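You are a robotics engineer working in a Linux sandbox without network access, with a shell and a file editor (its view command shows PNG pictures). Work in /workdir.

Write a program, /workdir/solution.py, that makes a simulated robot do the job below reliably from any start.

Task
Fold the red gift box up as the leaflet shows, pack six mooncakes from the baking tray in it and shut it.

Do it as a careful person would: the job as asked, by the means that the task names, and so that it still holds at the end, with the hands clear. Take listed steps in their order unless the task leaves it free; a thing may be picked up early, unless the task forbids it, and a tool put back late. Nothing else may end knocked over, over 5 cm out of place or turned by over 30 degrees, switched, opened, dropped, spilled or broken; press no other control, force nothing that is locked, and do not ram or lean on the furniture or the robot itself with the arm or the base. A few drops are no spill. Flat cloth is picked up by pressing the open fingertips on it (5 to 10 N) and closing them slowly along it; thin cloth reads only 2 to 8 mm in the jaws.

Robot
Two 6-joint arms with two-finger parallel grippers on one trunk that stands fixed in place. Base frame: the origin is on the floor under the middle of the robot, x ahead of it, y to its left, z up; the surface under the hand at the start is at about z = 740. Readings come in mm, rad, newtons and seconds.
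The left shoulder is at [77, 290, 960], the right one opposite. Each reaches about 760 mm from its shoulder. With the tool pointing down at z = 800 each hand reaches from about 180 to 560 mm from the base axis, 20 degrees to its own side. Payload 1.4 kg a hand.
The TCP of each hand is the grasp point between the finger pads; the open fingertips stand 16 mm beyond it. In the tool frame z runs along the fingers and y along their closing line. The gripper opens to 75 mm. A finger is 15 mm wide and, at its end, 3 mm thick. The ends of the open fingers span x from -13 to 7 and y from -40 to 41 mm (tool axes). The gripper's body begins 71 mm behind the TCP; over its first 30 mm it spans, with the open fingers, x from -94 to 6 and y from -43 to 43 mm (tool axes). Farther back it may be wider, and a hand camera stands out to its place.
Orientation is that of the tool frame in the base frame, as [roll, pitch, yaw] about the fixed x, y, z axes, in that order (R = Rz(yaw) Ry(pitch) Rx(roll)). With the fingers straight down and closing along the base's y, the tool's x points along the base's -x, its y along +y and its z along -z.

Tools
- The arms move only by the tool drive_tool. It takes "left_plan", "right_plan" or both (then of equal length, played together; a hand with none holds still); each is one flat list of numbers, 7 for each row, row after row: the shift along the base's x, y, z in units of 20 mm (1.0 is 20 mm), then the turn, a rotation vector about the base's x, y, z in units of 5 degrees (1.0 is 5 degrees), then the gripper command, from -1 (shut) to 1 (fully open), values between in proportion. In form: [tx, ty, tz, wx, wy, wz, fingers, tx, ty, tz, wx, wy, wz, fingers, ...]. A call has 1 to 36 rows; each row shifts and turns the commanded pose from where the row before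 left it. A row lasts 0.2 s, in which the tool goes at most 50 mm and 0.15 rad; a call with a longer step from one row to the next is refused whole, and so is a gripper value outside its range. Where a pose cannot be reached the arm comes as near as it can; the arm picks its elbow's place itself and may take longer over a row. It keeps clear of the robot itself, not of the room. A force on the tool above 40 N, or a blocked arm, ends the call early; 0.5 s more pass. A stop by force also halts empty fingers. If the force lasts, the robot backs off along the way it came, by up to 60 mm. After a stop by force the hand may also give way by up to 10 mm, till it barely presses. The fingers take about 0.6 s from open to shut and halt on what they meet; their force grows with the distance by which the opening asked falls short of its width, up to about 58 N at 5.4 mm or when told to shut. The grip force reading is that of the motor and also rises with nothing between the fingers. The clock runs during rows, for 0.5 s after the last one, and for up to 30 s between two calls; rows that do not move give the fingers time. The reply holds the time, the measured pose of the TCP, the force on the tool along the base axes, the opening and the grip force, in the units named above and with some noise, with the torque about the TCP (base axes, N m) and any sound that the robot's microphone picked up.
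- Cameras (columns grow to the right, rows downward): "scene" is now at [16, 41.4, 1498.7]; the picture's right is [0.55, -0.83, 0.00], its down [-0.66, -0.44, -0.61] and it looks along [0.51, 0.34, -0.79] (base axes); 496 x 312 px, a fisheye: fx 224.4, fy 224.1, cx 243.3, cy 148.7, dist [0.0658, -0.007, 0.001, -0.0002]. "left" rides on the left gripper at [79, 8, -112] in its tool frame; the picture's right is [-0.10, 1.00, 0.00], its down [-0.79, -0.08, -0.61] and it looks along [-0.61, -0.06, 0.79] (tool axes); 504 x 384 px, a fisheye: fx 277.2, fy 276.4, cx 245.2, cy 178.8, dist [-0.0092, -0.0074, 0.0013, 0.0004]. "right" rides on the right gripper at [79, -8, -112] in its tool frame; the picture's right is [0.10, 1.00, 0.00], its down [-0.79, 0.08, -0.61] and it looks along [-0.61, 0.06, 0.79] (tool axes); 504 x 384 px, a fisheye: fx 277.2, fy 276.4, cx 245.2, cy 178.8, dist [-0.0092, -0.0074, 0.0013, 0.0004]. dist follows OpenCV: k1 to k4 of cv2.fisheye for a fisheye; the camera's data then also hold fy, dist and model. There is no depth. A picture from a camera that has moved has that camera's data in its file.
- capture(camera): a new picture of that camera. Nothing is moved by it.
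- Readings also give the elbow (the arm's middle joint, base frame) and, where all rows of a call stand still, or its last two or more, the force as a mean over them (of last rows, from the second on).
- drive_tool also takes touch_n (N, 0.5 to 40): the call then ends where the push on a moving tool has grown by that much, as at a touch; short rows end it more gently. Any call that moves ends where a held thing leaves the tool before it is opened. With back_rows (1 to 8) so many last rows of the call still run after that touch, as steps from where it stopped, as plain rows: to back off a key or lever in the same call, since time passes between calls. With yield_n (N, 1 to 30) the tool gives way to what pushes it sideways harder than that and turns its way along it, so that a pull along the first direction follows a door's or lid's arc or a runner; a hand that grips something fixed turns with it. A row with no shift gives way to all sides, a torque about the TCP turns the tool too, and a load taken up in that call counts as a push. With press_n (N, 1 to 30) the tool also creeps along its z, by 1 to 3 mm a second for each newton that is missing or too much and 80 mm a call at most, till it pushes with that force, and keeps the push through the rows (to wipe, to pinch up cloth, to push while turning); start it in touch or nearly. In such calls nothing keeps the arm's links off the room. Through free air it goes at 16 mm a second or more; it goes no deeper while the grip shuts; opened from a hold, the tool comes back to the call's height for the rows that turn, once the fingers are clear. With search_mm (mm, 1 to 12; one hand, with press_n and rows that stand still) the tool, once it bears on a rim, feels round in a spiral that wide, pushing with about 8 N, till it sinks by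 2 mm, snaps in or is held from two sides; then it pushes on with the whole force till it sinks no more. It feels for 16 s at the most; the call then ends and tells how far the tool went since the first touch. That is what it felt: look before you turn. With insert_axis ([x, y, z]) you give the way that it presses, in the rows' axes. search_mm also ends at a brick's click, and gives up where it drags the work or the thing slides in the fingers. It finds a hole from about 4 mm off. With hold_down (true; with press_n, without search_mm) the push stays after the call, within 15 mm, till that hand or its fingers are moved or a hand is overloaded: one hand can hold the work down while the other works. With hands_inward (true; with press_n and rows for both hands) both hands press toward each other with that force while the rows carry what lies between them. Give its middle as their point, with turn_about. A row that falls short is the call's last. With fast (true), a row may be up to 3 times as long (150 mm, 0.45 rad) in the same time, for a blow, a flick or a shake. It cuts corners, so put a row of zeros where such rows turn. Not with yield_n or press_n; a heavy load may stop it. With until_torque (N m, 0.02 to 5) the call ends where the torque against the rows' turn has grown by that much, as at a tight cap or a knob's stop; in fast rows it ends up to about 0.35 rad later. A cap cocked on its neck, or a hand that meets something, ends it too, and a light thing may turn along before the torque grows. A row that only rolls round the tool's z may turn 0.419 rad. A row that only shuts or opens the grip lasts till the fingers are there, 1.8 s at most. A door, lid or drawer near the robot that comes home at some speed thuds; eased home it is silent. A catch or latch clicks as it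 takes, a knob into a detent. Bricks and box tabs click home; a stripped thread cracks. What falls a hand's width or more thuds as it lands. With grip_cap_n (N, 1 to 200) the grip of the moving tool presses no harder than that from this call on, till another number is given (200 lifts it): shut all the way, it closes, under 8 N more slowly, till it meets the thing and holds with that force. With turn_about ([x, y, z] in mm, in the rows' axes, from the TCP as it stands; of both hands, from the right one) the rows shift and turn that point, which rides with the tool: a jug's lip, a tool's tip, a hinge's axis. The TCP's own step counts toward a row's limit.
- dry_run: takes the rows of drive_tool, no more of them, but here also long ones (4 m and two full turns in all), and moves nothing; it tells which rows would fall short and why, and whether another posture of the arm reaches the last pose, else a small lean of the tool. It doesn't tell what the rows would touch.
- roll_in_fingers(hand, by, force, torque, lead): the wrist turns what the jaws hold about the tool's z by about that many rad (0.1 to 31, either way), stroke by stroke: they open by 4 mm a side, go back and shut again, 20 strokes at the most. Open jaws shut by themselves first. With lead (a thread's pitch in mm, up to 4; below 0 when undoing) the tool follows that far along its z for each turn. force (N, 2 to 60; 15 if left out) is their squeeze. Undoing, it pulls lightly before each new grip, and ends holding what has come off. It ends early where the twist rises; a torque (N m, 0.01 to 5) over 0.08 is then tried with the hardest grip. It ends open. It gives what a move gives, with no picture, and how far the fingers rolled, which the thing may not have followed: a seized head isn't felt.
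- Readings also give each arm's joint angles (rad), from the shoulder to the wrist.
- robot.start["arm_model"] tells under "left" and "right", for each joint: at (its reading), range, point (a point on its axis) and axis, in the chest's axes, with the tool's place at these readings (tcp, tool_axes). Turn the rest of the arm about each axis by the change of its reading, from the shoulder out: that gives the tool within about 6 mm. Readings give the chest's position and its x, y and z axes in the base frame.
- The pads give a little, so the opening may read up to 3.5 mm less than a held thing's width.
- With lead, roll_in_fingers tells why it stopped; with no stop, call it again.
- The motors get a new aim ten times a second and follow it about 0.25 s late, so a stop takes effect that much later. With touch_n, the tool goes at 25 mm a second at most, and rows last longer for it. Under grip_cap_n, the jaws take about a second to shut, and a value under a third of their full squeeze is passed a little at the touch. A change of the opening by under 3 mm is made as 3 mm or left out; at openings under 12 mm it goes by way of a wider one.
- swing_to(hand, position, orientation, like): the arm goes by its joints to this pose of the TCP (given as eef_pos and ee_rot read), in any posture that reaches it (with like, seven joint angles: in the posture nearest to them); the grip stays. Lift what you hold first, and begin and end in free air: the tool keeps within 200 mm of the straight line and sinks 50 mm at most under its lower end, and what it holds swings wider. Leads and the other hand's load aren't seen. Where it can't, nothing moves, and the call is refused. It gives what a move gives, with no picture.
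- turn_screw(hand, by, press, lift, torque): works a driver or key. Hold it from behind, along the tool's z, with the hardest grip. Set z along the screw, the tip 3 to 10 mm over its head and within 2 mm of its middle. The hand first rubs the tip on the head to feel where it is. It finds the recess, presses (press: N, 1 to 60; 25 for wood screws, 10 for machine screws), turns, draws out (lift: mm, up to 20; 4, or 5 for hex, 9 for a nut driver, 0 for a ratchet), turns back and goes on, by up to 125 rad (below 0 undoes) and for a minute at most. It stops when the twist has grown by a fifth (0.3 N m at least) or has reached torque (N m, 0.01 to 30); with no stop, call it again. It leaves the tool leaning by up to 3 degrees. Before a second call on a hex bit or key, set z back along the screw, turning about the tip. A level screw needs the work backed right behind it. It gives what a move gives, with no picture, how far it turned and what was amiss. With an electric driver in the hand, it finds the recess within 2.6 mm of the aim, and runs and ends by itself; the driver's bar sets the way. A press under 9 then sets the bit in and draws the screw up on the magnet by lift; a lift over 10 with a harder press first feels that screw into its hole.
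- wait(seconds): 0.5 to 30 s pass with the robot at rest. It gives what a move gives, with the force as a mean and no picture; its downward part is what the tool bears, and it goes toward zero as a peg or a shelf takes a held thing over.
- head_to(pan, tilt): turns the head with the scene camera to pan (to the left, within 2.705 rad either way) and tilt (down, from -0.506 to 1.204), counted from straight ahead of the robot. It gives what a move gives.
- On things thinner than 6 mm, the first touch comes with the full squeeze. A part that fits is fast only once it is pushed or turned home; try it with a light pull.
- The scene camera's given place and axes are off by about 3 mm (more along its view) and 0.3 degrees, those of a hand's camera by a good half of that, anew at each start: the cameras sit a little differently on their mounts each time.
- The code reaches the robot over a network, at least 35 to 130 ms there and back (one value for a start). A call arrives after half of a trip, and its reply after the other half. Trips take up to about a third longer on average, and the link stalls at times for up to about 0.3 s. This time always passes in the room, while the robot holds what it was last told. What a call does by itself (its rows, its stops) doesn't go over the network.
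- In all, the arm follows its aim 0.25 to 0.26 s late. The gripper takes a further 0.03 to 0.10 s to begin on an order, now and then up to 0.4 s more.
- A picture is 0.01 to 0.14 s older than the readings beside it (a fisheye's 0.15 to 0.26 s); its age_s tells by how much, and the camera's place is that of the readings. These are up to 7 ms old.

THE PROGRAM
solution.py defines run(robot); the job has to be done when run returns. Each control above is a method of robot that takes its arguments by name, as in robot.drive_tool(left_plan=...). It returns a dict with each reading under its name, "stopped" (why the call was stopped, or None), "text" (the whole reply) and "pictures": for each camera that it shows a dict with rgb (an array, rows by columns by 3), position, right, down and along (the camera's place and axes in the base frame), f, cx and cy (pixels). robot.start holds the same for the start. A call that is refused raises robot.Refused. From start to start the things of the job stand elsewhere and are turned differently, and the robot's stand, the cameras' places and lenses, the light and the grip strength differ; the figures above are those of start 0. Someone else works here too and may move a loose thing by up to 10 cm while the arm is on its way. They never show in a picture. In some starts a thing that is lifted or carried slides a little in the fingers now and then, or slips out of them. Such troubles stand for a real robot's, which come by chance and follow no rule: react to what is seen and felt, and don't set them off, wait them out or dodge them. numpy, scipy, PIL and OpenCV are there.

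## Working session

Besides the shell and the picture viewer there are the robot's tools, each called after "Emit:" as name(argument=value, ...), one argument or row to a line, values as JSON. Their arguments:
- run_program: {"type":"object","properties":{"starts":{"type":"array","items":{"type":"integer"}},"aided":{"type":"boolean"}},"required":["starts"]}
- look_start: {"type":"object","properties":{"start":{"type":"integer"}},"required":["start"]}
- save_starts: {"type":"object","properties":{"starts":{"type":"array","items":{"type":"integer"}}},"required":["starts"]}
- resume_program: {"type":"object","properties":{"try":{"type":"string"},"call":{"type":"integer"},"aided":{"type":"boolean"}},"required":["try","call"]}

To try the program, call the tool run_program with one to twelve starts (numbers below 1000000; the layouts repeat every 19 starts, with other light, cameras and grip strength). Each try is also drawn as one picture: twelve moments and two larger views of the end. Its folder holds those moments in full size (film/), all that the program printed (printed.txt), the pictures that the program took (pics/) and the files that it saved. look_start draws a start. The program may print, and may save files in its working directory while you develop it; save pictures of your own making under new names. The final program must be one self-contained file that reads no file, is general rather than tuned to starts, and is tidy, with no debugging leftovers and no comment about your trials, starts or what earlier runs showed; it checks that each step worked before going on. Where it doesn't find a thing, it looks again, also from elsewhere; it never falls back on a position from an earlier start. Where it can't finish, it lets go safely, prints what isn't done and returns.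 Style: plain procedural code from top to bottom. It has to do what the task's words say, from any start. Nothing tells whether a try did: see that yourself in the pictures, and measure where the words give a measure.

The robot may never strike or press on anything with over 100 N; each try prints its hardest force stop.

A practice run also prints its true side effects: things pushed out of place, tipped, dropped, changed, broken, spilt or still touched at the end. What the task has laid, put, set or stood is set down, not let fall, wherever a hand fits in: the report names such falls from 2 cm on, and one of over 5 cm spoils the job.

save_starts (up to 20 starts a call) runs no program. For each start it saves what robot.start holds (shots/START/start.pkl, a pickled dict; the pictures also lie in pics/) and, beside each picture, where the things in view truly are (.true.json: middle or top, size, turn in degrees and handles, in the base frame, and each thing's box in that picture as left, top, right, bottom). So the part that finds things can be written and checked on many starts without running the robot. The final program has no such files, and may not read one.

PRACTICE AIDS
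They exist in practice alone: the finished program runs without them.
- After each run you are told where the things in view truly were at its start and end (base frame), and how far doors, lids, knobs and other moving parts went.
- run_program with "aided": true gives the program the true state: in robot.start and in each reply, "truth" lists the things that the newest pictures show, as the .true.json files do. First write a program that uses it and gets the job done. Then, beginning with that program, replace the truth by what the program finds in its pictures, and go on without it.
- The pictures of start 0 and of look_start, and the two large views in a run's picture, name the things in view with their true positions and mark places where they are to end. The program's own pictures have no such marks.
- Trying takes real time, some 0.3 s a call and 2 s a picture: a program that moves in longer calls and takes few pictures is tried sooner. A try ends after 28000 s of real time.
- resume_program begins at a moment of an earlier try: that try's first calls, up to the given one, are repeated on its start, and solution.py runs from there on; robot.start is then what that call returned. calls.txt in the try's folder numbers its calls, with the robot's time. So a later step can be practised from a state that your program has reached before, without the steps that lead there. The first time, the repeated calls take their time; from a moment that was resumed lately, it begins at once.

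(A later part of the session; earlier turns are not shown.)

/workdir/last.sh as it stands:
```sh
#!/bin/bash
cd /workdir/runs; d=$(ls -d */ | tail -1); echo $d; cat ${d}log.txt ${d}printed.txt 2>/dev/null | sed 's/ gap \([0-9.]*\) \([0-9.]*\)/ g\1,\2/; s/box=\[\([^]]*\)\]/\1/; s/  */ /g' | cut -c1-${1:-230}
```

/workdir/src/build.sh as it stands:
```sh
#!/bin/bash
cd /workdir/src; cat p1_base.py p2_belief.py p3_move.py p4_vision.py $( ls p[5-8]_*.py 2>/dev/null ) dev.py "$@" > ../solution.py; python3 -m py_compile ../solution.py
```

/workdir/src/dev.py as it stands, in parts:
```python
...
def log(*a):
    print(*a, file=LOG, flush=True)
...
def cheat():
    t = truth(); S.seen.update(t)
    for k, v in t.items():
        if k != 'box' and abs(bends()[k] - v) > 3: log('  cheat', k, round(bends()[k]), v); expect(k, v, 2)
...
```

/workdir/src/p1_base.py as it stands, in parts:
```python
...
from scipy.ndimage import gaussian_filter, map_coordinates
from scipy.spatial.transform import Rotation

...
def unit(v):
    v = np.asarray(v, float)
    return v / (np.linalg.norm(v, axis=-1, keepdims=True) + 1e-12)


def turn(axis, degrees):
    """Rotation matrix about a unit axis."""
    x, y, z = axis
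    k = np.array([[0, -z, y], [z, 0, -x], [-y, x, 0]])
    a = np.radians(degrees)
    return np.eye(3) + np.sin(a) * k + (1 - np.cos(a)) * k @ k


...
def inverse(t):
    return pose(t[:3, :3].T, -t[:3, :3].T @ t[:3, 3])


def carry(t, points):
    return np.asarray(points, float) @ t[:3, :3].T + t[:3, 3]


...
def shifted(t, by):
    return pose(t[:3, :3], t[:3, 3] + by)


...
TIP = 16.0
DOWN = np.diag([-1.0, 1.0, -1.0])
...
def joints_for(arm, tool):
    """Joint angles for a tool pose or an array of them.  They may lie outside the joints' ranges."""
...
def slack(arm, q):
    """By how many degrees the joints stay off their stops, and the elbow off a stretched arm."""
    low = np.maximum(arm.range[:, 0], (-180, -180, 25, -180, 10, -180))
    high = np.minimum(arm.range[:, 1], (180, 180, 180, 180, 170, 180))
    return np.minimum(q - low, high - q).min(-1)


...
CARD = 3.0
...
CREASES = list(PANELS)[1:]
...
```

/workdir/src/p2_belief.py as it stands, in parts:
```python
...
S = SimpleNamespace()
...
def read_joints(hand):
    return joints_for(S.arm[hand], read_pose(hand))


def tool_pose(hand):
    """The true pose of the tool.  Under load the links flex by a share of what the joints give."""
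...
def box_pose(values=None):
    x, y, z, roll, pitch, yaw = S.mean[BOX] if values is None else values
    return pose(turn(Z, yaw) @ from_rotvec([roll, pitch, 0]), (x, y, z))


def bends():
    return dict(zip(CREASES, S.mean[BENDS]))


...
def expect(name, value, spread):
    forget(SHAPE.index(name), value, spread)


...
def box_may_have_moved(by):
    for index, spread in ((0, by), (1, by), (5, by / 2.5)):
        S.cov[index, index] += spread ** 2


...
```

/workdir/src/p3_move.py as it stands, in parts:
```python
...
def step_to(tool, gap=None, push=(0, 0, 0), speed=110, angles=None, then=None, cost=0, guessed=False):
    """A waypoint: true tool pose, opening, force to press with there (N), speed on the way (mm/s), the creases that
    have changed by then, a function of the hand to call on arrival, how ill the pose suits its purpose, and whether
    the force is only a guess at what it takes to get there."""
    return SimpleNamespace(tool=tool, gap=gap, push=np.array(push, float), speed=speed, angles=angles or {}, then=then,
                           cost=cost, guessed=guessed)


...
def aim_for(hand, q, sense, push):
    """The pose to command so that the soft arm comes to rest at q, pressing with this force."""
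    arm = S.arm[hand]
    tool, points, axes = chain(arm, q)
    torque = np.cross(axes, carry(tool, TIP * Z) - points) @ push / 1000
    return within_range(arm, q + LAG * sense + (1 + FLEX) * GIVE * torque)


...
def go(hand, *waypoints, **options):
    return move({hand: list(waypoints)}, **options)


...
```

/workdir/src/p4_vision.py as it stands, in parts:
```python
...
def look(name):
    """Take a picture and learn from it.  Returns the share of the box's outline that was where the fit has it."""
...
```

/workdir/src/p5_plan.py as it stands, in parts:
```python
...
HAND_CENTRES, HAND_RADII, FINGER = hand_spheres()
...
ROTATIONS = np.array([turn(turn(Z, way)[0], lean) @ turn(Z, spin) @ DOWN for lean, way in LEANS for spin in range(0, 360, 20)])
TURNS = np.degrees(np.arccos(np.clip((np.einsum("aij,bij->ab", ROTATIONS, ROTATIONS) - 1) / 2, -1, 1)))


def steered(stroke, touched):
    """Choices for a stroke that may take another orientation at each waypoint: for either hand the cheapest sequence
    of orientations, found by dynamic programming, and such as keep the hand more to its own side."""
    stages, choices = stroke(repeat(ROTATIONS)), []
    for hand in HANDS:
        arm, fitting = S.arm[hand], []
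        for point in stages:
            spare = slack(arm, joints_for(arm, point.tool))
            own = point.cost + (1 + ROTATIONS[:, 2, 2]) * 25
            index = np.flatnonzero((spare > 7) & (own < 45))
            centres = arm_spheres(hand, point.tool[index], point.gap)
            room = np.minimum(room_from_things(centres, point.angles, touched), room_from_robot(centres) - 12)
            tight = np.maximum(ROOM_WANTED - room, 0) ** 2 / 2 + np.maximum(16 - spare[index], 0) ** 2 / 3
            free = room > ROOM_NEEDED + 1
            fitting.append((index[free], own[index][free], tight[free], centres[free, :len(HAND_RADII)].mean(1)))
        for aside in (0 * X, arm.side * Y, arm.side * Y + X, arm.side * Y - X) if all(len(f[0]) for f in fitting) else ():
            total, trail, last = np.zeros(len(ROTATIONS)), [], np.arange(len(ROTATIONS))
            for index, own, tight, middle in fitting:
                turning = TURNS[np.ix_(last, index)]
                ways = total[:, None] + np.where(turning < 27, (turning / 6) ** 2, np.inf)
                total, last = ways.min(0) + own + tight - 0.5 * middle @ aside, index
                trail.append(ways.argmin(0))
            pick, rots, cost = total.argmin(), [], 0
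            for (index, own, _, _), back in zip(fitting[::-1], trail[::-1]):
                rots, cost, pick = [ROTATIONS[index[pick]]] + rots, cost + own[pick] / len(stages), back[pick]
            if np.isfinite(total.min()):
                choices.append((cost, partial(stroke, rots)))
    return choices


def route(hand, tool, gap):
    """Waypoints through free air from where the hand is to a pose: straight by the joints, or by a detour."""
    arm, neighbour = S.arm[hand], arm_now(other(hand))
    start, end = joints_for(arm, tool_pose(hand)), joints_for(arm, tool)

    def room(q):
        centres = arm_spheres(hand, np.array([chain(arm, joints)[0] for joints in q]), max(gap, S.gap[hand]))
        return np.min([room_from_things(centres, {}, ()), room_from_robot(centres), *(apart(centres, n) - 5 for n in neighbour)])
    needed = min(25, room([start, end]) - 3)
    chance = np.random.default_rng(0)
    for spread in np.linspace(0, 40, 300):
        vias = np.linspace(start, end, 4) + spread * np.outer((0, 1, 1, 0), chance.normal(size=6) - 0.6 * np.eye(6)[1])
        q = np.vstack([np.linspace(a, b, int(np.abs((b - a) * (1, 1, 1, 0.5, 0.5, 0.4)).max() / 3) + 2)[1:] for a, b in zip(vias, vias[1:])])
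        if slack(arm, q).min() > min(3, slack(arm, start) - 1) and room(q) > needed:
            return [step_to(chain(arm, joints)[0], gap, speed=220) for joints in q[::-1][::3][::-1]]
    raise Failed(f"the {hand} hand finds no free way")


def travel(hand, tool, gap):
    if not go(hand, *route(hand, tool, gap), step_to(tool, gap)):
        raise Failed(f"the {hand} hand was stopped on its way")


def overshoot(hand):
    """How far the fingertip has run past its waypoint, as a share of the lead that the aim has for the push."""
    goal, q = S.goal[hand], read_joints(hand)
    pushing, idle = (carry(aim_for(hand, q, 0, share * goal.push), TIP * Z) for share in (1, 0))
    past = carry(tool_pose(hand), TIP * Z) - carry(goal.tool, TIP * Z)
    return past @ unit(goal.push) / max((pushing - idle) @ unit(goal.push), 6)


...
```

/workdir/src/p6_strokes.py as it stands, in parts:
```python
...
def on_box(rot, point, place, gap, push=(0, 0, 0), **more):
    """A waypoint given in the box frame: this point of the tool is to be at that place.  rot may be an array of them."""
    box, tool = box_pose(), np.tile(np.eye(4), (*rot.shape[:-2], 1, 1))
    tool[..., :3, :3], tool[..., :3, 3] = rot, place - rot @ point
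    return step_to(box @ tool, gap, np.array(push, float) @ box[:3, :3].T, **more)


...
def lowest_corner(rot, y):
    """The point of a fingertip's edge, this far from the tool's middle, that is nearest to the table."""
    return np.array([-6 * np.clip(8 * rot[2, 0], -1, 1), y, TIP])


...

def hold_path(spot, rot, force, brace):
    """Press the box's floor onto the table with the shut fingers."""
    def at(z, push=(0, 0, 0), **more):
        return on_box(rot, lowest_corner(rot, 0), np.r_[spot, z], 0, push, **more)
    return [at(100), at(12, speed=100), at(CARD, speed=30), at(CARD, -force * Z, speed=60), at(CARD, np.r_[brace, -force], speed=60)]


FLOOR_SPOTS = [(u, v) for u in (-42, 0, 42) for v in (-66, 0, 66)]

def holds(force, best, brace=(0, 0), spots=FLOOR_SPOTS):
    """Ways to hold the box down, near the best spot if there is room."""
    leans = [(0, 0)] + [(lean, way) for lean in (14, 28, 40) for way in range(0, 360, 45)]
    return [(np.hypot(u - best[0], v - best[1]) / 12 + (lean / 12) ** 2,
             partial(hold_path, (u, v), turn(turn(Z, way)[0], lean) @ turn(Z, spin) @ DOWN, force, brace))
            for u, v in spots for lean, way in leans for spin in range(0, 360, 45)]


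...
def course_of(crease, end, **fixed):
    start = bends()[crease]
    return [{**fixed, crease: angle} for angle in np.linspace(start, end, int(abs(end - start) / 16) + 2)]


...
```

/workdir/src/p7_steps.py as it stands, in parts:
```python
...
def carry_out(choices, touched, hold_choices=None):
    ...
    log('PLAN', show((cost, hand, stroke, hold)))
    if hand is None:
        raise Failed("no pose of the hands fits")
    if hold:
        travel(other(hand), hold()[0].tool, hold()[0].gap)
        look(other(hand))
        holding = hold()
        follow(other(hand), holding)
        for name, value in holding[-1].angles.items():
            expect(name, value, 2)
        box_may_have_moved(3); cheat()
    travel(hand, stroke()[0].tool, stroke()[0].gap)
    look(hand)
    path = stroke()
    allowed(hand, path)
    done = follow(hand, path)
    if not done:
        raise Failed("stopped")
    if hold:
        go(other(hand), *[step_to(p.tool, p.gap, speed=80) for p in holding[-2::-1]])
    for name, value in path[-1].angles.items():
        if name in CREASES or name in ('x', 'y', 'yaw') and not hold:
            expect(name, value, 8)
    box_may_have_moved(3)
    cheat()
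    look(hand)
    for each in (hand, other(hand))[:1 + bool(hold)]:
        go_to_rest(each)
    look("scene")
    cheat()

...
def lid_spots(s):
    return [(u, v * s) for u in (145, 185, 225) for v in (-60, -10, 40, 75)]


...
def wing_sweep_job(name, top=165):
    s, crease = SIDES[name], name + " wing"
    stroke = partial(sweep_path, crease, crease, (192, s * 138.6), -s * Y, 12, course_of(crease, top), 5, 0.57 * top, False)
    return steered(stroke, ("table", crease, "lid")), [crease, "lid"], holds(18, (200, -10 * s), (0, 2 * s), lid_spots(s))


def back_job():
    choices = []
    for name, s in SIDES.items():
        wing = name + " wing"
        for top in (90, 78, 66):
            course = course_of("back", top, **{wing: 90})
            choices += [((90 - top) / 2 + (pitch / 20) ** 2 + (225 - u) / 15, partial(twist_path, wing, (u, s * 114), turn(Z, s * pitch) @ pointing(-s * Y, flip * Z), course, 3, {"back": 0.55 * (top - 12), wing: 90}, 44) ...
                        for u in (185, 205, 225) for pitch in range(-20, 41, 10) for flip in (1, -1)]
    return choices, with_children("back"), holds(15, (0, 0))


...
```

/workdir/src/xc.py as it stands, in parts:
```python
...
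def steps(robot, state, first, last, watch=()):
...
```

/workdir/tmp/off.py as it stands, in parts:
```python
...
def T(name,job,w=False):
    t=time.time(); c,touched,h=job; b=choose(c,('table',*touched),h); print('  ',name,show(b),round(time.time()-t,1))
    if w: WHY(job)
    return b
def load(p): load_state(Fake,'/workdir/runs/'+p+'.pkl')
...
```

```bash
cd /workdir; tail -45 runs/066_start2/log.txt | cut -c1-230; cat runs/066_start2/calls.txt | tail -5
```

```text
   gain 0.65 [-0.6  3.4  0.9]
#269 t=624 r tip [188.2 -98.   58.7] e [ 0.5 15.4 11.3] [76] F [-7.9 -5.4  0.5] gap 0.0 46.2  | box=[325 156 754   6   9] rw=44 
   gain 0.42 [-0.3  2.2  0.4]
#270 t=625 r tip [182.6 -87.1  57.2] e [-3.  16.8  7.4] [90] F [-7.9 -5.8  0.4] gap 0.0 46.4  | box=[325 156 754   6   9] rw=44 
   gain 0.4 [-0.2  2.  -0. ]
#271 t=626 r tip [185.  -85.   54.9] e [-0.5 10.4  4.5] [105] F [4.6 2.9 0.2] gap 0.0 46.3  | box=[325 156 754   6   9] rw=44 
   gain 0.4 [-0.1  1.9 -0.5]
#272 t=627 r tip [180.5 -76.4  48.7] e [-5.3 10.6  0.2] [120] F [-9.5 -5.5 -0.5] gap 0.0 46.3  | box=[325 156 754   6   9] rw=44 
   gain 0.4 [-0.   1.7 -1. ]
#273 t=628 r tip [181.9 -74.7  40.9] e [-4.6  4.6 -3.5] [135] F [-9.7 -4.8  1.6] gap 0.0 45.4  | box=[325 156 754   6   9] rw=44 
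   gain 0.4 [ 0.1  1.4 -1.4]
#274 t=629 r tip [180.  -71.4  23.3] e [ -7.6   1.7 -14.8] [150] F [ 5.8  2.8 -2. ] gap 0.0 45.6  | box=[325 156 754   6   9] rw=44 
   gain 0.4 [ 0.2  1.  -1.7]
#275 t=630 r tip [183.6 -71.8  23.5] e [-5.2 -2.7 -7. ] [165] F [-6.5 -4.3  1.6] gap 0.0 45.8  | box=[325 156 754   6   9] rw=44 
   gain 0.4 [ 0.2  0.5 -1.9]
#276 t=631 r tip [185.3 -68.1  29.3] e [-3.5  0.9 -1.2] [165] F [ 0.   0.1 -0.5] gap 0.0 45.7  | box=[325 156 754   6   9] rw=44 
wait box=[325 156 754   6   9] rw=44
   gain 0.4 [ 0.2  0.5 -1.9]
#278 t=639 r tip [ 181.  -111.1  113.6] e [-4.4  2.7 -6.7] [94] F [-3.2 -0.8 -1.3] gap 0.0 46.1  | box=[325 156 754   6   9] rw=44 
#279 t=642 l tip [230.1   9.2  96.8] e [-0.8 -0.9 -4.2] [] F [ 4.8 -1.3 -1.7] gap 0.0 46.5  | box=[324 156 741   6   0] rw=44 
  cheat right wing 94 43.8
#280 look right n=98 ok=0.87 chi=2 box [319.6 160.3   6.7]  | box=[324 156 741   6   0] rw=44
#281 t=646 r tip [ -77.3 -473.5  243.7] e [-1.5  1.2 -0.3] [] F [ 2.2 -0.1  1.1] gap 75.0 0.0  | box=[324 156 741   6   0] 
#282 t=650 l tip [-10.3 251.8 244.4] e [-0.2 -0.9  0.4] [] F [2.6 0.5 0.9] gap 74.5 0.0  | box=[324 156 741   6   0] 
#283 look scene n=348 ok=0.97 chi=1 box [318.8 160.2   6.7]  | box=[324 156 741   6   0]
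STATE rws after call 283
===== bs
PLAN   27 twist l (225, 114) z[ 0.4 -0.  -0.9]x[-0.9  0.  -0.4] hold ((0, 0),) z[ 0.2  0.2 -1. ]x[-0.7  0.7  0. ]
#284 t=656 r tip [  3.2   2.9 102.5] e [3.2 2.9 2.5] [] F [1.3 2.1 0.9] gap 0.0 46.3  | box=[324 156 741   6   0] 
#285 look right n=155 ok=0.96 chi=9 box [319.3 160.3   6.7]  | box=[324 156 741   6   0]
#286 t=659 r tip [-1.6  2.9  6.2] e [-1.6  2.9  3.2] [] F [ 0.1 -1.3 17.6] gap 0.0 46.3  | box=[324 156 741   6   0] 
#287 t=662 l tip [211.2  99.6 113.9] e [2.3 2.6 2.2] [] F [-4.4  0.8  0.5] gap 43.9 0.0  | box=[324 156 741   6   0] 
#288 look left n=100 ok=0.98 chi=2 box [317.8 159.9   6.8]  | box=[324 156 741   6   0]
#290 t=664 l tip [220.5  98.3  45.4] e [0.3 1.3 2.8] [90, 10] F [-0.5  0.4  1.4] gap 43.9 0.1  | box=[324 156 741   6   0] lw=50 back=7 
#291 t=667 l tip [219.9  98.2  43.2] e [-0.4  1.2  0.5] [90, 10] F [-0.  -0.2  1.4] gap 0.0 40.9  | box=[324 156 741   6   0] lw=49 back=7 
#292 t=670 l tip [121.6  97.9 143.1] e [-0.2  0.9 -0.8] [90, 66] F [ 4.3 -0.9 -2.1] gap 0.0 42.0  | box=[324 156 741   6   0] back=7 
wait box=[324 156 741   6   0] back=7
#294 t=678 l tip [167.7  95.6 141.6] e [-0.2 -1.4 -0.1] [30, 90] F [ 2.2  0.8 -1.6] gap 30.0 0.1  | box=[324 156 741   6   0] back=7 
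#295 t=681 r tip [-1.2  2.1 95.4] e [-2.7  1.9 -4.6] [] F [-0.8 -1.3 -1.1] gap 0.0 46.3  | box=[324 156 741   6   0] lw=49 
  cheat left wing 90 49.3
#296 look left n=118 ok=0.99 chi=11 box [318.3 158.3   6.8] back=6 | box=[324 156 741   6   0] lw=49
#297 t=683 l tip [ -7.2 253.5 244.2] e [ 1.1 -0.9  0.3] [] F [ 1.1  1.1 -1.3] gap 74.5 0.1  | box=[324 156 741   6   0] back=7 
#298 t=687 r tip [ -76.8 -471.2  243.4] e [-2.4  1.6 -0.6] [] F [ 1.3 -1.   1.3] gap 75.0 0.1  | box=[324 156 741   6   0] back=7 
#299 look scene n=343 ok=0.97 chi=3 box [318.8 160.4   6.6] back=6 | box=[324 156 741   6   0] back=7
STATE bs after call 299
295 680.6 s drive_tool
296 680.8 s capture
297 683.4 s drive_tool
298 687.1 s drive_tool
299 687.2 s capture
```

```bash
cd /workdir/src; python3 - <<'E'
import re
s=open('p6_strokes.py').read()
s=s.replace('''def hold_path(spot, rot, force, brace):
    """Press the box's floor onto the table with the shut fingers."""
    def at(z, push=(0, 0, 0), **more):
        return on_box(rot, lowest_corner(rot, 0), np.r_[spot, z], 0, push, **more)
    return [at(100), at(12, speed=100), at(CARD, speed=30),''','''def hold_path(spot, rot, force, brace, flattened):
    """Press a panel onto the table with the shut fingers, which may flatten some creases."""
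    def at(z, push=(0, 0, 0), **more):
        return on_box(rot, lowest_corner(rot, 0), np.r_[spot, z], 0, push, angles=flattened, **more)
    return [at(100), at(12, speed=60 if flattened else 100), at(CARD, speed=30),''')
s=s.replace('def holds(force, best, brace=(0, 0), spots=FLOOR_SPOTS):','def holds(force, best, brace=(0, 0), spots=FLOOR_SPOTS, **flattened):')
s=s.replace("turn(Z, spin) @ DOWN, force, brace))","turn(Z, spin) @ DOWN, force, brace, flattened))")
open('p6_strokes.py','w').write(s)
s=open('p7_steps.py').read()
s=s.replace('''        for name, value in holding[-1].angles.items():
            expect(name, value, 2)
        box_may_have_moved(3); cheat()
    travel(hand, stroke()[0].tool, stroke()[0].gap)
    look(hand)
''','''        before = bends()
        for name, value in holding[-1].angles.items():
            expect(name, value, 2)
        box_may_have_moved(3)
    travel(hand, stroke()[0].tool, stroke()[0].gap)
    if not (hold and "back" in holding[-1].angles):
        look(hand)
''')
s=s.replace('''for p in holding[-2::-1]])
''','''for p in holding[-2::-1]])
        for name in holding[-1].angles:
            expect(name, before[name], 4)
''')
s=s.replace('''(192, s * 138.6), -s * Y, 12, course_of(crease, top), 5, 0.57 * top, False)''','''(200, s * 138.6), -s * Y, 14, course_of(crease, top, back=0), 5, 0.57 * top, False)''')
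s=s.replace("(0, 2 * s), lid_spots(s))","(0, 2 * s), lid_spots(s), back=0)")
s=s.replace('''    for name, value in path[-1].angles.items():
        if name in CREASES or''','''    for name, value in path[-1].angles.items():
        if hold and name in holding[-1].angles: continue
        if name in CREASES or''')
open('p7_steps.py','w').write(s)
E
cat > x9.py <<'E'
@guarded
def run(robot):
    steps(robot, '066_start2/state_rwl', 'lws', 'rws', ())
E
./build.sh xc.py x9.py; cd ../tmp; cat > t5.py <<'E'
exec(open('/workdir/tmp/off.py').read())
load('066_start2/state_rwl')
T('lws',wing_sweep_job('left')); T('rws',wing_sweep_job('right'))
E
OMP_NUM_THREADS=1 python3 t5.py
```

```text
   lws   10 sweep l (200, 138.6) z[-0. -0. -1.]x[-0.9 -0.3 -0. ] hold ((185, -60),) z[ 0.3  0.3 -0.9]x[-0.7  0.7  0. ] 0.6
   rws    7 sweep r (200, -138.6) z[ 0.3  0.2 -0.9]x[-0.5  0.9  0. ] hold ((185, 60),) z[ 0.  0. -1.]x[-1.  0.  0.] 2.9
```

Emit:
resume_program(
  try="066_start2",
  call=239,
  aided=true,
)

```text
start 2: the program ran to its end; ended at 652 s after 42 calls; force stops 0; side effects: none; picture: runs/067_start2/film.png
truly, at the start (base frame, mm): red gift box middle [438.0, 181.0, 741.0], turned -72.0 degrees; mooncake middle [402.0, -154.0, 756.0], turned 135.0 degrees; red gift box inside top [439.0, 182.0, 743.0], turned -72.0 degrees; mooncake middle [322.0, -145.0, 756.0], turned 101.0 degrees; mooncake middle [410.0, -74.0, 756.0], turned 118.0 degrees; mooncake middle [330.0, -66.0, 756.0], turned 84.0 degrees; mooncake middle [489.0, -82.0, 756.0], turned 152.0 degrees; mooncake middle [481.0, -162.0, 756.0], turned 169.0 degrees; baking tray middle [406.0, -114.0, 746.0], turned -96.0 degrees; red gift box inner wall middle [289.0, 133.0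, 741.0], turned to -0.0 degrees (shut 90.0, open 0.0); red gift box wall top middle [315.0, 142.0, 741.0], turned to -0.0 degrees (shut 90.0, open 0.0); red gift box front wall middle [341.0, 150.0, 741.0], turned to -0.0 degrees (shut 90.0, open 0.0); red gift box right front ear middle [379.0, 30.0, 741.0], turned to -0.0 degrees (shut 90.0, open 0.0); red gift box left front ear middle [302.0, 270.0, 741.0], turned to -0.0 degrees (shut 90.0, open 0.0); red gift box right side middle [476.0, 61.0, 741.0], turned to 0.0 degrees (shut 90.0, open 0.0); yellow t-shirt middle [616.0, -312.0, 752.0], its own corners (two of the hem, then the upper outer ends) [[491.0, -241.0, 742.0], [504.0, -238.0, 752.0], [592.0, -322.0, 756.0], [597.0, -338.0, 745.0]], the middle of its top edge [518.0, -383.0, 749.0], 25% lying open
truly, at the end (base frame, mm): red gift box middle [324.0, 156.0, 741.0], turned -84.0 degrees; mooncake middle [402.0, -154.0, 756.0], turned 135.0 degrees; red gift box inside top [326.0, 156.0, 743.0], turned -84.0 degrees; mooncake middle [322.0, -145.0, 756.0], turned 101.0 degrees; mooncake middle [410.0, -74.0, 756.0], turned 118.0 degrees; mooncake middle [330.0, -66.0, 756.0], turned 84.0 degrees; mooncake middle [489.0, -82.0, 756.0], turned 152.0 degrees; mooncake middle [481.0, -162.0, 756.0], turned 169.0 degrees; red gift box left side middle [313.0, 256.0, 766.0], turned to 91.1 degrees (shut 90.0, open 0.0); red gift box left back ear middle [389.0, 237.0, 765.0], turned to 88.6 degrees (shut 90.0, open 0.0); red gift box wall top middle [251.0, 147.0, 791.0], turned to 80.9 degrees (shut 90.0, open 0.0); red gift box left lid wing middle [508.0, 270.0, 780.0], turned to 101.6 degrees (shut 90.0, open 0.0); red gift box inner wall middle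 [255.0, 148.0, 768.0], turned to 98.1 degrees (shut 90.0, open 0.0); baking tray middle [406.0, -114.0, 746.0], turned -96.0 degrees; red gift box front wall middle [248.0, 147.0, 766.0], turned to 89.5 degrees (shut 90.0, open 0.0); red gift box back wall middle [424.0, 167.0, 746.0], turned to 9.7 degrees (shut 90.0, open 0.0)
truly, parts that move: red gift box inner wall turns from 90 (shut) to 0 (open) degrees: -0 at the start, -0 to 98.1 on the way, 98.1 at the end; red gift box wall top turns from 90 (shut) to 0 (open) degrees: -0 at the start, -0 to 80.9 on the way, 80.9 at the end; red gift box front wall turns from 90 (shut) to 0 (open) degrees: -0 at the start, -0 to 89.5 on the way, 89.5 at the end; red gift box right front ear turns from 90 (shut) to 0 (open) degrees: -0 at the start, -0 to -0 on the way, -0 at the end; red gift box left front ear turns from 90 (shut) to 0 (open) degrees: -0 at the start, -0 to -0 on the way, -0 at the end; red gift box right side turns from 90 (shut) to 0 (open) degrees: 0 at the start, 0 to 88.8 on the way, 88.8 at the end; red gift box left side turns from 90 (shut) to 0 (open) degrees: 91.3 at the start, 91.1 to 91.3 on the way, 91.1 at the end; red gift box left back ear turns from 90 (shut) to 0 (open) degrees: 88.7 at the start, 88.6 to 88.7 on the way, 88.6 at the end
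```

```bash
cd /workdir; ./last.sh 170 | grep -v gain
```

```text
067_start2/
===== lws
PLAN 10 sweep l (200, 138.6) z[-0. -0. -1.]x[-0.9 -0.3 -0. ] hold ((185, -60),) z[ 0.3 0.3 -0.9]x[-0.7 0.7 0. ]
#240 t=567 r tip [185.8 -57.6 103.4] e [0.8 2.4 3.4] [] F [-6.9 -4. -0.3] g0.0,46.0 | 325 156 741 7 0 rw=44 rs=89 
#241 look right n=94 ok=0.55 chi=15 box [319.5 160.1 6.6] | 325 156 741 7 0 rw=44 rs=89
#242 t=572 r tip [182.5 -56. 6.9] e [-2.5 4. 3.9] [0] F [-1.2 -4.6 21.9] g0.0,45.9 | 326 156 754 6 9 rw=44 back=9 rs=89 
#243 t=575 l tip [203.5 142.2 100.6] e [ 3.4 -0.2 2.5] [] F [-0.2 0.7 -0.3] g0.0,42.6 | 326 156 754 6 9 rw=44 back=9 rs=89 
#245 t=578 l tip [200.3 112.1 28.9] e [ 0.1 -9.4 4.6] [0, 65] F [-3.2 2.8 0.1] g0.0,42.8 | 326 156 754 6 9 lw=79 rw=44 back=9 rs=89 
#246 t=579 l tip [200.3 108.3 28.8] e [ 0.1 -3.2 1. ] [0, 80] F [0.7 2. 1.5] g0.0,42.1 | 326 156 754 6 9 lw=84 rw=44 back=9 rs=89 
#247 t=580 l tip [200.3 98.7 28.8] e [ 0.1 -2.5 -0.2] [0, 94] F [-1.1 2.4 0.8] g0.0,42.6 | 326 156 754 6 9 lw=98 rw=44 back=9 rs=89 
#248 t=580 l tip [199.8 98.1 28.2] e [-0.3 5.1 -0.6] [0, 108] F [-8.9 4.1 1.4] g0.0,42.1 | 326 156 754 6 9 lw=100 rw=44 back=9 rs=89 
#249 t=581 l tip [200.3 92.8 27.3] e [0.2 7. 0.6] [0, 122] F [-8.4 4.2 2.6] g0.0,42.4 | 326 156 754 6 9 lw=110 rw=44 back=9 rs=89 
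#250 t=582 l tip [200. 84.3 21.6] e [-0.1 4.9 -1.2] [0, 137] F [0.7 3.6 4.7] g0.0,42.1 | 326 156 754 6 9 lw=132 rw=44 back=9 rs=89 
#251 t=583 l tip [200.3 79. 16.1] e [ 0.2 4.6 -1.1] [0, 151] F [1. 3.1 4.6] g0.0,41.7 | 326 156 754 6 9 lw=149 rw=44 back=9 rs=89 
#252 t=584 l tip [200.2 75. 7.2] e [ 0.1 4.1 -3.3] [0, 165] F [0.5 2.3 5.5] g0.0,42.8 | 326 156 754 6 9 lw=170 rw=44 back=9 rs=89 
#253 t=585 l tip [200.3 74.9 6.9] e [ 0.3 4. -3.5] [0, 165] F [5.3 1.7 2.5] g0.0,42.8 | 326 156 754 6 9 lw=172 rw=44 back=9 rs=89 
wait 326 156 754 6 9 lw=172 rw=44 back=9 rs=89
#255 t=593 l tip [199.4 111.3 93.5] e [-0.7 -1.8 -5.8] [0, 94] F [-0.5 0.7 -2.4] g0.0,42.7 | 326 156 754 6 9 rw=44 lw=102 back=9 rs=89 
#256 t=596 r tip [180.6 -58.1 94.6] e [-4.4 1.9 -5.4] [] F [-3.9 -1.3 -1.6] g0.0,46.2 | 324 156 741 6 0 lw=102 rw=44 back=10 rs=89 
 cheat left wing 94 101.6
#257 look left n=86 ok=0.95 chi=0 box [318.5 159.8 7. ] | 324 156 741 6 0 lw=102 back=10
#258 t=600 l tip [ -6.6 252.7 244.1] e [ 1.1 -0.3 0.1] [] F [4.7 1.8 2.3] g75.0,0.0 | 324 156 741 6 0 
#259 t=604 r tip [ -79.8 -471.6 243.2] e [-2.9 2.4 -0.8] [] F [2.5 0.9 0.5] g75.0,0.0 | 324 156 741 6 0 
#260 look scene n=372 ok=0.98 chi=2 box [319.2 160.2 6.9] | 324 156 741 6 0
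STATE lws after call 260
===== rws
PLAN 7 sweep r (200, -138.6) z[ 0.3 0.2 -0.9]x[-0.5 0.9 0. ] hold ((185, 60),) z[ 0. 0. -1.]x[-1. 0. 0.]
#261 t=616 l tip [186.2 61.7 101.9] e [1.2 1.7 1.9] [] F [-4.4 1. -0.8] g0.0,45.9 | 324 156 741 6 0 
#262 look left n=113 ok=0.86 chi=0 box [319.2 160.2 6.9] | 324 156 741 6 0
#263 t=620 l tip [187.1 58. 4. ] e [ 2.1 -2. 1. ] [0] F [ 3.1 1.9 21.4] g0.0,46.3 | 326 156 754 6 10 back=10 
#264 t=623 r tip [ 205.6 -144.9 95.8] e [ 1.2 -0.3 3.5] [] F [-4.9 -1.8 -0.4] g0.0,46.0 | 326 156 754 6 10 back=10 
#266 t=626 r tip [ 203.3 -112.7 30.9] e [-1.2 11.6 10.3] [0, 58] F [-9.9 -7.7 1.4] g0.0,45.9 | 326 156 754 6 10 rw=76 back=10 
#267 t=627 r tip [ 203.7 -110.7 32.2] e [-0.9 3.7 6.7] [0, 73] F [-5.8 -5.5 1.7] g0.0,45.7 | 326 156 754 6 10 rw=79 back=10 
#268 t=628 r tip [ 203.5 -106.7 32.9] e [ 3.4 -1.8 4.4] [0, 88] F [-6.7 -8.2 0.5] g0.0,46.2 | 326 156 754 6 10 rw=85 back=10 
#269 t=629 r tip [ 203.7 -100.5 33.5] e [ 3.5 -3.5 4. ] [0, 104] F [-6.4 -7.7 1.9] g0.0,46.1 | 326 156 754 6 10 rw=96 back=10 
#270 t=630 r tip [ 195.4 -105.2 11.6] e [ -4.8 -16.6 -16.5] [0, 119] F [ 8. -1.2 -1.2] g0.0,45.8 | 326 156 754 6 10 rw=84 back=10 
#271 t=631 r tip [ 195.7 -104.5 8.2] e [ -4.4 -23.3 -16.1] [0, 134] F [ -6.7 -10.8 3.7] g0.0,46.0 | 326 156 754 6 10 rw=85 back=10 
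#272 t=632 r tip [ 193.7 -103.4 1.6] e [ -6.4 -28.2 -16.9] [0, 150] F [-3.7 -8.7 6.4] g0.0,46.2 | 326 156 754 6 10 rw=87 back=10 
#273 t=633 r tip [ 193.3 -103.2 1.6] e [ -6.7 -32.1 -9.7] [0, 165] F [ -7.5 -12. 8.1] g0.0,45.5 | 326 156 754 6 10 rw=87 back=10 
#274 t=634 r tip [ 193.2 -103.3 1.4] e [ -6.9 -32.2 -9.8] [0, 165] F [ -6.1 -10.5 9.8] g0.0,46.0 | 326 156 754 6 10 rw=87 back=10 
wait 326 156 754 6 10 rw=87 back=10
#276 t=642 r tip [ 196.2 -112.7 93.9] e [-3.9 1.2 -5.4] [0, 94] F [-1. -1.2 -2.5] g0.0,46.1 | 326 156 754 6 10 rw=51 back=10 
#277 t=645 l tip [184.8 59.6 95.5] e [-0.2 -0.4 -4.5] [] F [ 1.4 -0.2 -0.9] g0.0,46.4 | 324 156 741 6 0 rw=51 back=10 
 cheat right wing 94 50.6
#278 look right n=101 ok=0.82 chi=1 box [319.9 160.8 7.1] | 324 156 741 6 0 rw=51 back=10
#279 t=648 r tip [ -80.6 -473.7 243. ] e [-1.6 1. -1. ] [] F [2.7 0.6 0.4] g75.0,0.0 | 324 156 741 6 0 
#280 t=652 l tip [ -9.3 252.3 244.5] e [-0.3 0.1 0.5] [] F [ 2.5 -0.2 1.6] g74.5,0.1 | 324 156 741 6 0 
#281 look scene n=370 ok=0.97 chi=2 box [319.6 160.1 7. ] | 324 156 741 6 0
STATE rws after call 281
```

```bash
cd /workdir; ./last.sh 120 | grep -E "gain" | tr '\n' ';'; cd tmp; cat > t5.py <<'E'
exec(open('/workdir/tmp/off.py').read())
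load('067_start2/state_lws')
b=T('rws',wing_sweep_job('right'))
B=inverse(box_pose())
for p in b[2]()[3:15]:
    t=B@p.tool; print(round(p.angles['right wing']), carry(t,TIP*Z), 'z',t[:3,2],'x',t[:3,0],'push',B[:3,:3]@p.push, 'q',joints_for(S.arm['right'],p.tool))
E
OMP_NUM_THREADS=1 python3 t5.py
```

```text
 gain 0.68 [ 0.4 -3.6 0.4]; gain 0.57 [ 0.3 -2.4 0.1]; gain 0.51 [ 0.3 -2.9 -0.2]; gain 0.63 [ 0.3 -2.5 -0.8]; gain 0.81 [ 0.3 -2.8 -1.8]; gain 0.91 [ 0.3 -2.9 -3.1]; gain 0.96 [ 0.2 -2.3 -4.1]; gain 0.86 [ 0.1 -1.3 -4.8]; gain 0.74 [ 0.1 -1.2 -4.3]; gain 0.68 [-0.4 3.5 1. ]; gain 0.55 [-0.3 2.3 0.5]; gain 0.58 [-0.3 2.9 0.1]; gain 0.69 [-0.4 2.9 -0.7]; gain 0.89 [-0.4 3.1 -1.7]; gain 1.08 [-0.4 3.3 -3.2]; gain 1.06 [-0.4 2.8 -4.9]; gain 1.04 [-0.2 1.4 -5.4]; gain 1.0 [-0.2 1.4 -5.2];   rws    7 sweep r (200, -138.6) z[ 0.3  0.2 -0.9]x[-0.5  0.9  0. ] hold ((185, 60),) z[ 0.  0. -1.]x[-1.  0.  0.] 2.6
43 [ 204.5 -144.6   12.3] z [ 0.3  0.2 -0.9] x [-0.5  0.9  0. ] push [0. 0. 0.] q [30.5 66.5 53.8 39.8 87.8 84. ]
43 [ 204.5 -132.6   13.2] z [ 0.3  0.2 -0.9] x [-0.5  0.9  0. ] push [0.  1.9 0.7] q [31.7 68.1 50.5 41.5 88.2 85.1]
58 [ 204.5 -124.2   20.6] z [ 0.3  0.2 -0.9] x [-0.5  0.9  0. ] push [0.  3.5 1. ] q [32.5 68.7 47.5 43.9 88.5 85.8]
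73 [ 204.5 -114.4   25.5] z [ 0.3  0.2 -0.9] x [-0.5  0.9  0. ] push [0.  3.4 0.7] q [33.4 70.1 43.6 46.3 88.8 86.7]
88 [ 200.1 -104.9   28.5] z [ 0.3  0.2 -0.9] x [-0.5  0.9  0. ] push [0.  5.2 0.1] q [34.5 70.  43.1 47.  89.2 87.8]
104 [200.1 -96.9  29.5] z [ 0.3  0.2 -0.9] x [-0.5  0.9  0. ] push [-0.   5.1 -1.2] q [35.3 71.7 39.5 48.8 89.4 88.5]
119 [200.1 -88.6  28.1] z [ 0.4  0.2 -0.9] x [-0.5  0.9 -0. ] push [-0.   4.6 -2.5] q [36.  61.2 65.2 23.6 89.5 89.2]
134 [200.1 -81.2  24.2] z [ 0.4  0.2 -0.9] x [-0.5  0.9 -0. ] push [-0.   3.7 -3.7] q [36.7 62.6 63.4 24.  89.9 89.8]
150 [200.1 -75.2  18.5] z [ 0.4  0.2 -0.9] x [-0.5  0.9 -0. ] push [-0.   2.6 -4.5] q [37.2 64.  61.9 24.1 90.2 90.3]
165 [200.1 -71.1  11.3] z [ 0.4  0.2 -0.9] x [-0.5  0.9 -0. ] push [-0.   1.4 -5. ] q [37.6 65.4 61.  23.7 90.4 90.6]
165 [200.1 -71.1  11.3] z [ 0.4  0.2 -0.9] x [-0.5  0.9 -0. ] push [-0.   1.4 -5. ] q [37.6 65.4 61.  23.7 90.4 90.6]
150 [200.1 -75.2  18.5] z [ 0.4  0.2 -0.9] x [-0.5  0.9 -0. ] push [0. 0. 0.] q [37.2 64.  61.9 24.1 90.2 90.3]
```

```bash
cd /workdir/src; python3 - <<'E'
s=open('p5_plan.py').read()
s=s.replace('''TURNS = np.degrees(np.arccos(np.clip((np.einsum("aij,bij->ab", ROTATIONS, ROTATIONS) - 1) / 2, -1, 1)))
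''','''TURNS = np.degrees(np.arccos(np.clip((np.einsum("aij,bij->ab", ROTATIONS, ROTATIONS) - 1) / 2, -1, 1)))
JOINT_WEIGHTS = np.array([1, 1, 1, 0.5, 0.5, 0.4])
''')
s=s.replace('''            spare = slack(arm, joints_for(arm, point.tool))
            own = point.cost''','''            q = joints_for(arm, point.tool)
            spare = slack(arm, q)
            own = point.cost''')
s=s.replace('''centres[free, :len(HAND_RADII)].mean(1)))''','''centres[free, :len(HAND_RADII)].mean(1), q[index][free] * JOINT_WEIGHTS))''')
s=s.replace('''            total, trail, last = np.zeros(len(ROTATIONS)), [], np.arange(len(ROTATIONS))
            for index, own, tight, middle in fitting:
                turning = TURNS[np.ix_(last, index)]
                ways = total[:, None] + np.where(turning < 27, (turning / 6) ** 2, np.inf)
                total, last = ways.min(0) + own + tight - 0.5 * middle @ aside, index
''','''            total, trail, last, joints = np.zeros(len(fitting[0][0])), [], fitting[0][0], fitting[0][4]
            for index, own, tight, middle, q in fitting:
                ways = total[:, None] + np.where(TURNS[np.ix_(last, index)] < 27, (cdist(joints, q) / 5) ** 2, np.inf)
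                total, last, joints = ways.min(0) + own + tight - 0.5 * middle @ aside, index, q
''')
s=s.replace("for (index, own, _, _), back in","for (index, own, *_), back in")
s=s.replace("np.abs((b - a) * (1, 1, 1, 0.5, 0.5, 0.4))","np.abs((b - a) * JOINT_WEIGHTS)")
i=s.index('def overshoot')
s=s[:i]+'''def press_to(hand, point, fix):
    """Go to a waypoint whose force is only a guess.  The force and the aim are corrected, in fix, until the fingertip
    neither lags nor strays."""
    way = unit(point.push)
    for _ in range(3):
        if not go(hand, step_to(shifted(point.tool, fix.offset), point.gap, fix.gain * point.push, point.speed, point.angles)):
            return False
        pushing, idle = (carry(aim_for(hand, read_joints(hand), 0, share * fix.gain * point.push), TIP * Z) for share in (1, 0))
        error = carry(tool_pose(hand), TIP * Z) - carry(point.tool, TIP * Z)
        ahead, astray = error @ way, error - (error @ way) * way
        fix.gain = np.clip(fix.gain * np.clip(1 - 0.8 * ahead / max((pushing - idle) @ way, 6), 0.7, 1.35), 0.4, 1.8)
        fix.offset = np.clip(fix.offset - (fix.offset @ way) * way - 0.6 * astray, -9, 9)
        log('   gain', round(fix.gain, 2), fix.offset)
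        if ahead > -4.5 and np.linalg.norm(astray) < 7:
            break
    return True


def follow(hand, path):
    """Run along a path and do what its waypoints ask for on arrival.  Tells whether all of it was done."""
    fix, batch = SimpleNamespace(gain=0.85, offset=np.zeros(3)), []
    for point, after in zip(path, path[1:] + [None]):
        batch.append(point)
        if point.then or point.guessed or not after or after.guessed or getattr(S, 'stepwise', 0) and len(path) > 5:
            arrived = press_to(hand, point, fix) if point.guessed else go(hand, *batch)
            if not arrived or (point.then and point.then(hand) is False):
                return False
            batch = []
    return True
'''
open('p5_plan.py','w').write(s)
s=open('p1_base.py').read()
s=s.replace("from scipy.spatial.transform","from scipy.spatial.distance import cdist\nfrom scipy.spatial.transform")
open('p1_base.py','w').write(s)
E
cat > x9.py <<'E'
@guarded
def run(robot):
    steps(robot, '067_start2/state_lws', 'rws', 'bs', ())
E
./build.sh xc.py x9.py; cd ../tmp; OMP_NUM_THREADS=1 python3 t5.py
```

```text
   rws    6 sweep r (200, -138.6) z[ 0.3  0.4 -0.9]x[-0.5  0.8  0.2] hold ((185, 10),) z[ 0.2 -0.2 -1. ]x[-1.  -0.  -0.2] 2.6
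43 [ 204.8 -140.7   11.4] z [ 0.3  0.4 -0.9] x [-0.5  0.8  0.2] push [0. 0. 0.] q [27.2 62.9 67.4 23.1 75.7 83.7]
43 [ 204.9 -128.8   12.7] z [ 0.3  0.4 -0.9] x [-0.5  0.8  0.2] push [0.  1.6 0.9] q [28.5 63.7 65.4 24.  76.2 84.9]
58 [ 204.9 -120.6   20.1] z [ 0.3  0.4 -0.9] x [-0.5  0.8  0.2] push [0.  3.1 1.5] q [29.3 63.6 63.8 25.5 76.6 85.6]
73 [ 200.1 -111.8   25.5] z [ 0.3  0.4 -0.9] x [-0.5  0.8  0.2] push [0.  5.  1.5] q [30.4 62.7 64.3 25.7 77.1 86.6]
88 [ 200.1 -104.5   28.5] z [ 0.3  0.4 -0.9] x [-0.5  0.8  0.2] push [0.  5.2 0.1] q [31.1 63.1 62.7 26.7 77.4 87.3]
104 [200.1 -96.3  29.4] z [ 0.3  0.4 -0.9] x [-0.5  0.8  0.2] push [-0.   5.1 -1.2] q [31.9 63.9 61.  27.5 77.8 88.1]
119 [200.1 -88.   27.7] z [ 0.3  0.4 -0.9] x [-0.5  0.8  0.2] push [-0.   4.6 -2.5] q [32.7 65.  59.1 28.1 78.2 88.8]
134 [200.1 -80.6  23.7] z [ 0.3  0.4 -0.9] x [-0.5  0.8  0.2] push [-0.   3.7 -3.7] q [33.5 66.4 57.4 28.3 78.5 89.4]
150 [200.1 -74.8  17.8] z [ 0.3  0.4 -0.9] x [-0.5  0.8  0.2] push [-0.   2.6 -4.5] q [34.  67.8 56.  28.2 78.8 89.9]
165 [200.  -70.9  10.4] z [ 0.3  0.4 -0.9] x [-0.5  0.8  0.2] push [-0.   1.4 -5. ] q [34.4 69.1 55.1 27.7 79.  90.3]
165 [200.  -70.9  10.4] z [ 0.3  0.4 -0.9] x [-0.5  0.8  0.2] push [-0.   1.4 -5. ] q [34.4 69.1 55.1 27.7 79.  90.3]
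150 [200.1 -74.8  17.8] z [ 0.3  0.4 -0.9] x [-0.5  0.8  0.2] push [0. 0. 0.] q [34.  67.8 56.  28.2 78.8 89.9]
```

```bash
cd /workdir/src; python3 - <<'E'
s=open('p7_steps.py').read()
s=s.replace('''course_of("back", top, **{wing: 90})''','''course_of("back", top)''').replace('''{"back": 0.55 * (top - 12), wing: 90}''','''{"back": 0.55 * (top - 12)}''')
open('p7_steps.py','w').write(s)
E
./build.sh xc.py x9.py
```

```text
(no output)
```

Emit:
resume_program(
  try="067_start2",
  call=260,
  aided=true,
)

```text
start 2: the program ran to its end; ended at 695 s after 42 calls; force stops 0; side effects: none; picture: runs/068_start2/film.png
truly, at the start (base frame, mm): red gift box middle [438.0, 181.0, 741.0], turned -72.0 degrees; mooncake middle [402.0, -154.0, 756.0], turned 135.0 degrees; red gift box inside top [439.0, 182.0, 743.0], turned -72.0 degrees; mooncake middle [322.0, -145.0, 756.0], turned 101.0 degrees; mooncake middle [410.0, -74.0, 756.0], turned 118.0 degrees; mooncake middle [330.0, -66.0, 756.0], turned 84.0 degrees; mooncake middle [489.0, -82.0, 756.0], turned 152.0 degrees; mooncake middle [481.0, -162.0, 756.0], turned 169.0 degrees; baking tray middle [406.0, -114.0, 746.0], turned -96.0 degrees; red gift box inner wall middle [289.0, 133.0, 741.0], turned to -0.0 degrees (shut 90.0, open 0.0); red gift box wall top middle [315.0, 142.0, 741.0], turned to -0.0 degrees (shut 90.0, open 0.0); red gift box front wall middle [341.0, 150.0, 741.0], turned to -0.0 degrees (shut 90.0, open 0.0); red gift box right front ear middle [379.0, 30.0, 741.0], turned to -0.0 degrees (shut 90.0, open 0.0); red gift box left front ear middle [302.0, 270.0, 741.0], turned to -0.0 degrees (shut 90.0, open 0.0); red gift box right side middle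 [476.0, 61.0, 741.0], turned to 0.0 degrees (shut 90.0, open 0.0); yellow t-shirt middle [616.0, -312.0, 752.0], its own corners (two of the hem, then the upper outer ends) [[491.0, -241.0, 742.0], [504.0, -238.0, 752.0], [592.0, -322.0, 756.0], [597.0, -338.0, 745.0]], the middle of its top edge [518.0, -383.0, 749.0], 25% lying open
truly, at the end (base frame, mm): red gift box middle [324.0, 156.0, 741.0], turned -84.0 degrees; mooncake middle [402.0, -154.0, 756.0], turned 135.0 degrees; red gift box inside top [326.0, 156.0, 743.0], turned -84.0 degrees; mooncake middle [322.0, -145.0, 756.0], turned 101.0 degrees; mooncake middle [410.0, -74.0, 756.0], turned 118.0 degrees; mooncake middle [330.0, -66.0, 756.0], turned 84.0 degrees; mooncake middle [489.0, -82.0, 756.0], turned 152.0 degrees; mooncake middle [481.0, -162.0, 756.0], turned 169.0 degrees; red gift box left side middle [313.0, 256.0, 766.0], turned to 91.1 degrees (shut 90.0, open 0.0); red gift box left back ear middle [389.0, 237.0, 765.0], turned to 88.6 degrees (shut 90.0, open 0.0); red gift box left lid wing middle [494.0, 269.0, 810.0], turned to 101.6 degrees (shut 90.0, open 0.0); red gift box wall top middle [251.0, 148.0, 791.0], turned to 81.0 degrees (shut 90.0, open 0.0); red gift box inner wall middle [255.0, 148.0, 768.0], turned to 98.1 degrees (shut 90.0, open 0.0); red gift box front wall middle [248.0, 147.0, 766.0], turned to 89.5 degrees (shut 90.0, open 0.0); baking tray middle [406.0, -114.0, 746.0], turned -96.0 degrees; red gift box back wall middle [422.0, 167.0, 752.0], turned to 24.9 degrees (shut 90.0, open 0.0)
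truly, parts that move: red gift box inner wall turns from 90 (shut) to 0 (open) degrees: -0 at the start, -0 to 98.1 on the way, 98.1 at the end; red gift box wall top turns from 90 (shut) to 0 (open) degrees: -0 at the start, -0 to 81 on the way, 81 at the end; red gift box front wall turns from 90 (shut) to 0 (open) degrees: -0 at the start, -0 to 89.5 on the way, 89.5 at the end; red gift box right front ear turns from 90 (shut) to 0 (open) degrees: -0 at the start, -0 to -0 on the way, -0 at the end; red gift box left front ear turns from 90 (shut) to 0 (open) degrees: -0 at the start, -0 to -0 on the way, -0 at the end; red gift box right side turns from 90 (shut) to 0 (open) degrees: 0 at the start, 0 to 88.8 on the way, 88.8 at the end; red gift box left side turns from 90 (shut) to 0 (open) degrees: 91.1 at the start, 91.1 to 91.1 on the way, 91.1 at the end; red gift box left back ear turns from 90 (shut) to 0 (open) degrees: 88.7 at the start, 88.6 to 88.7 on the way, 88.6 at the end
```

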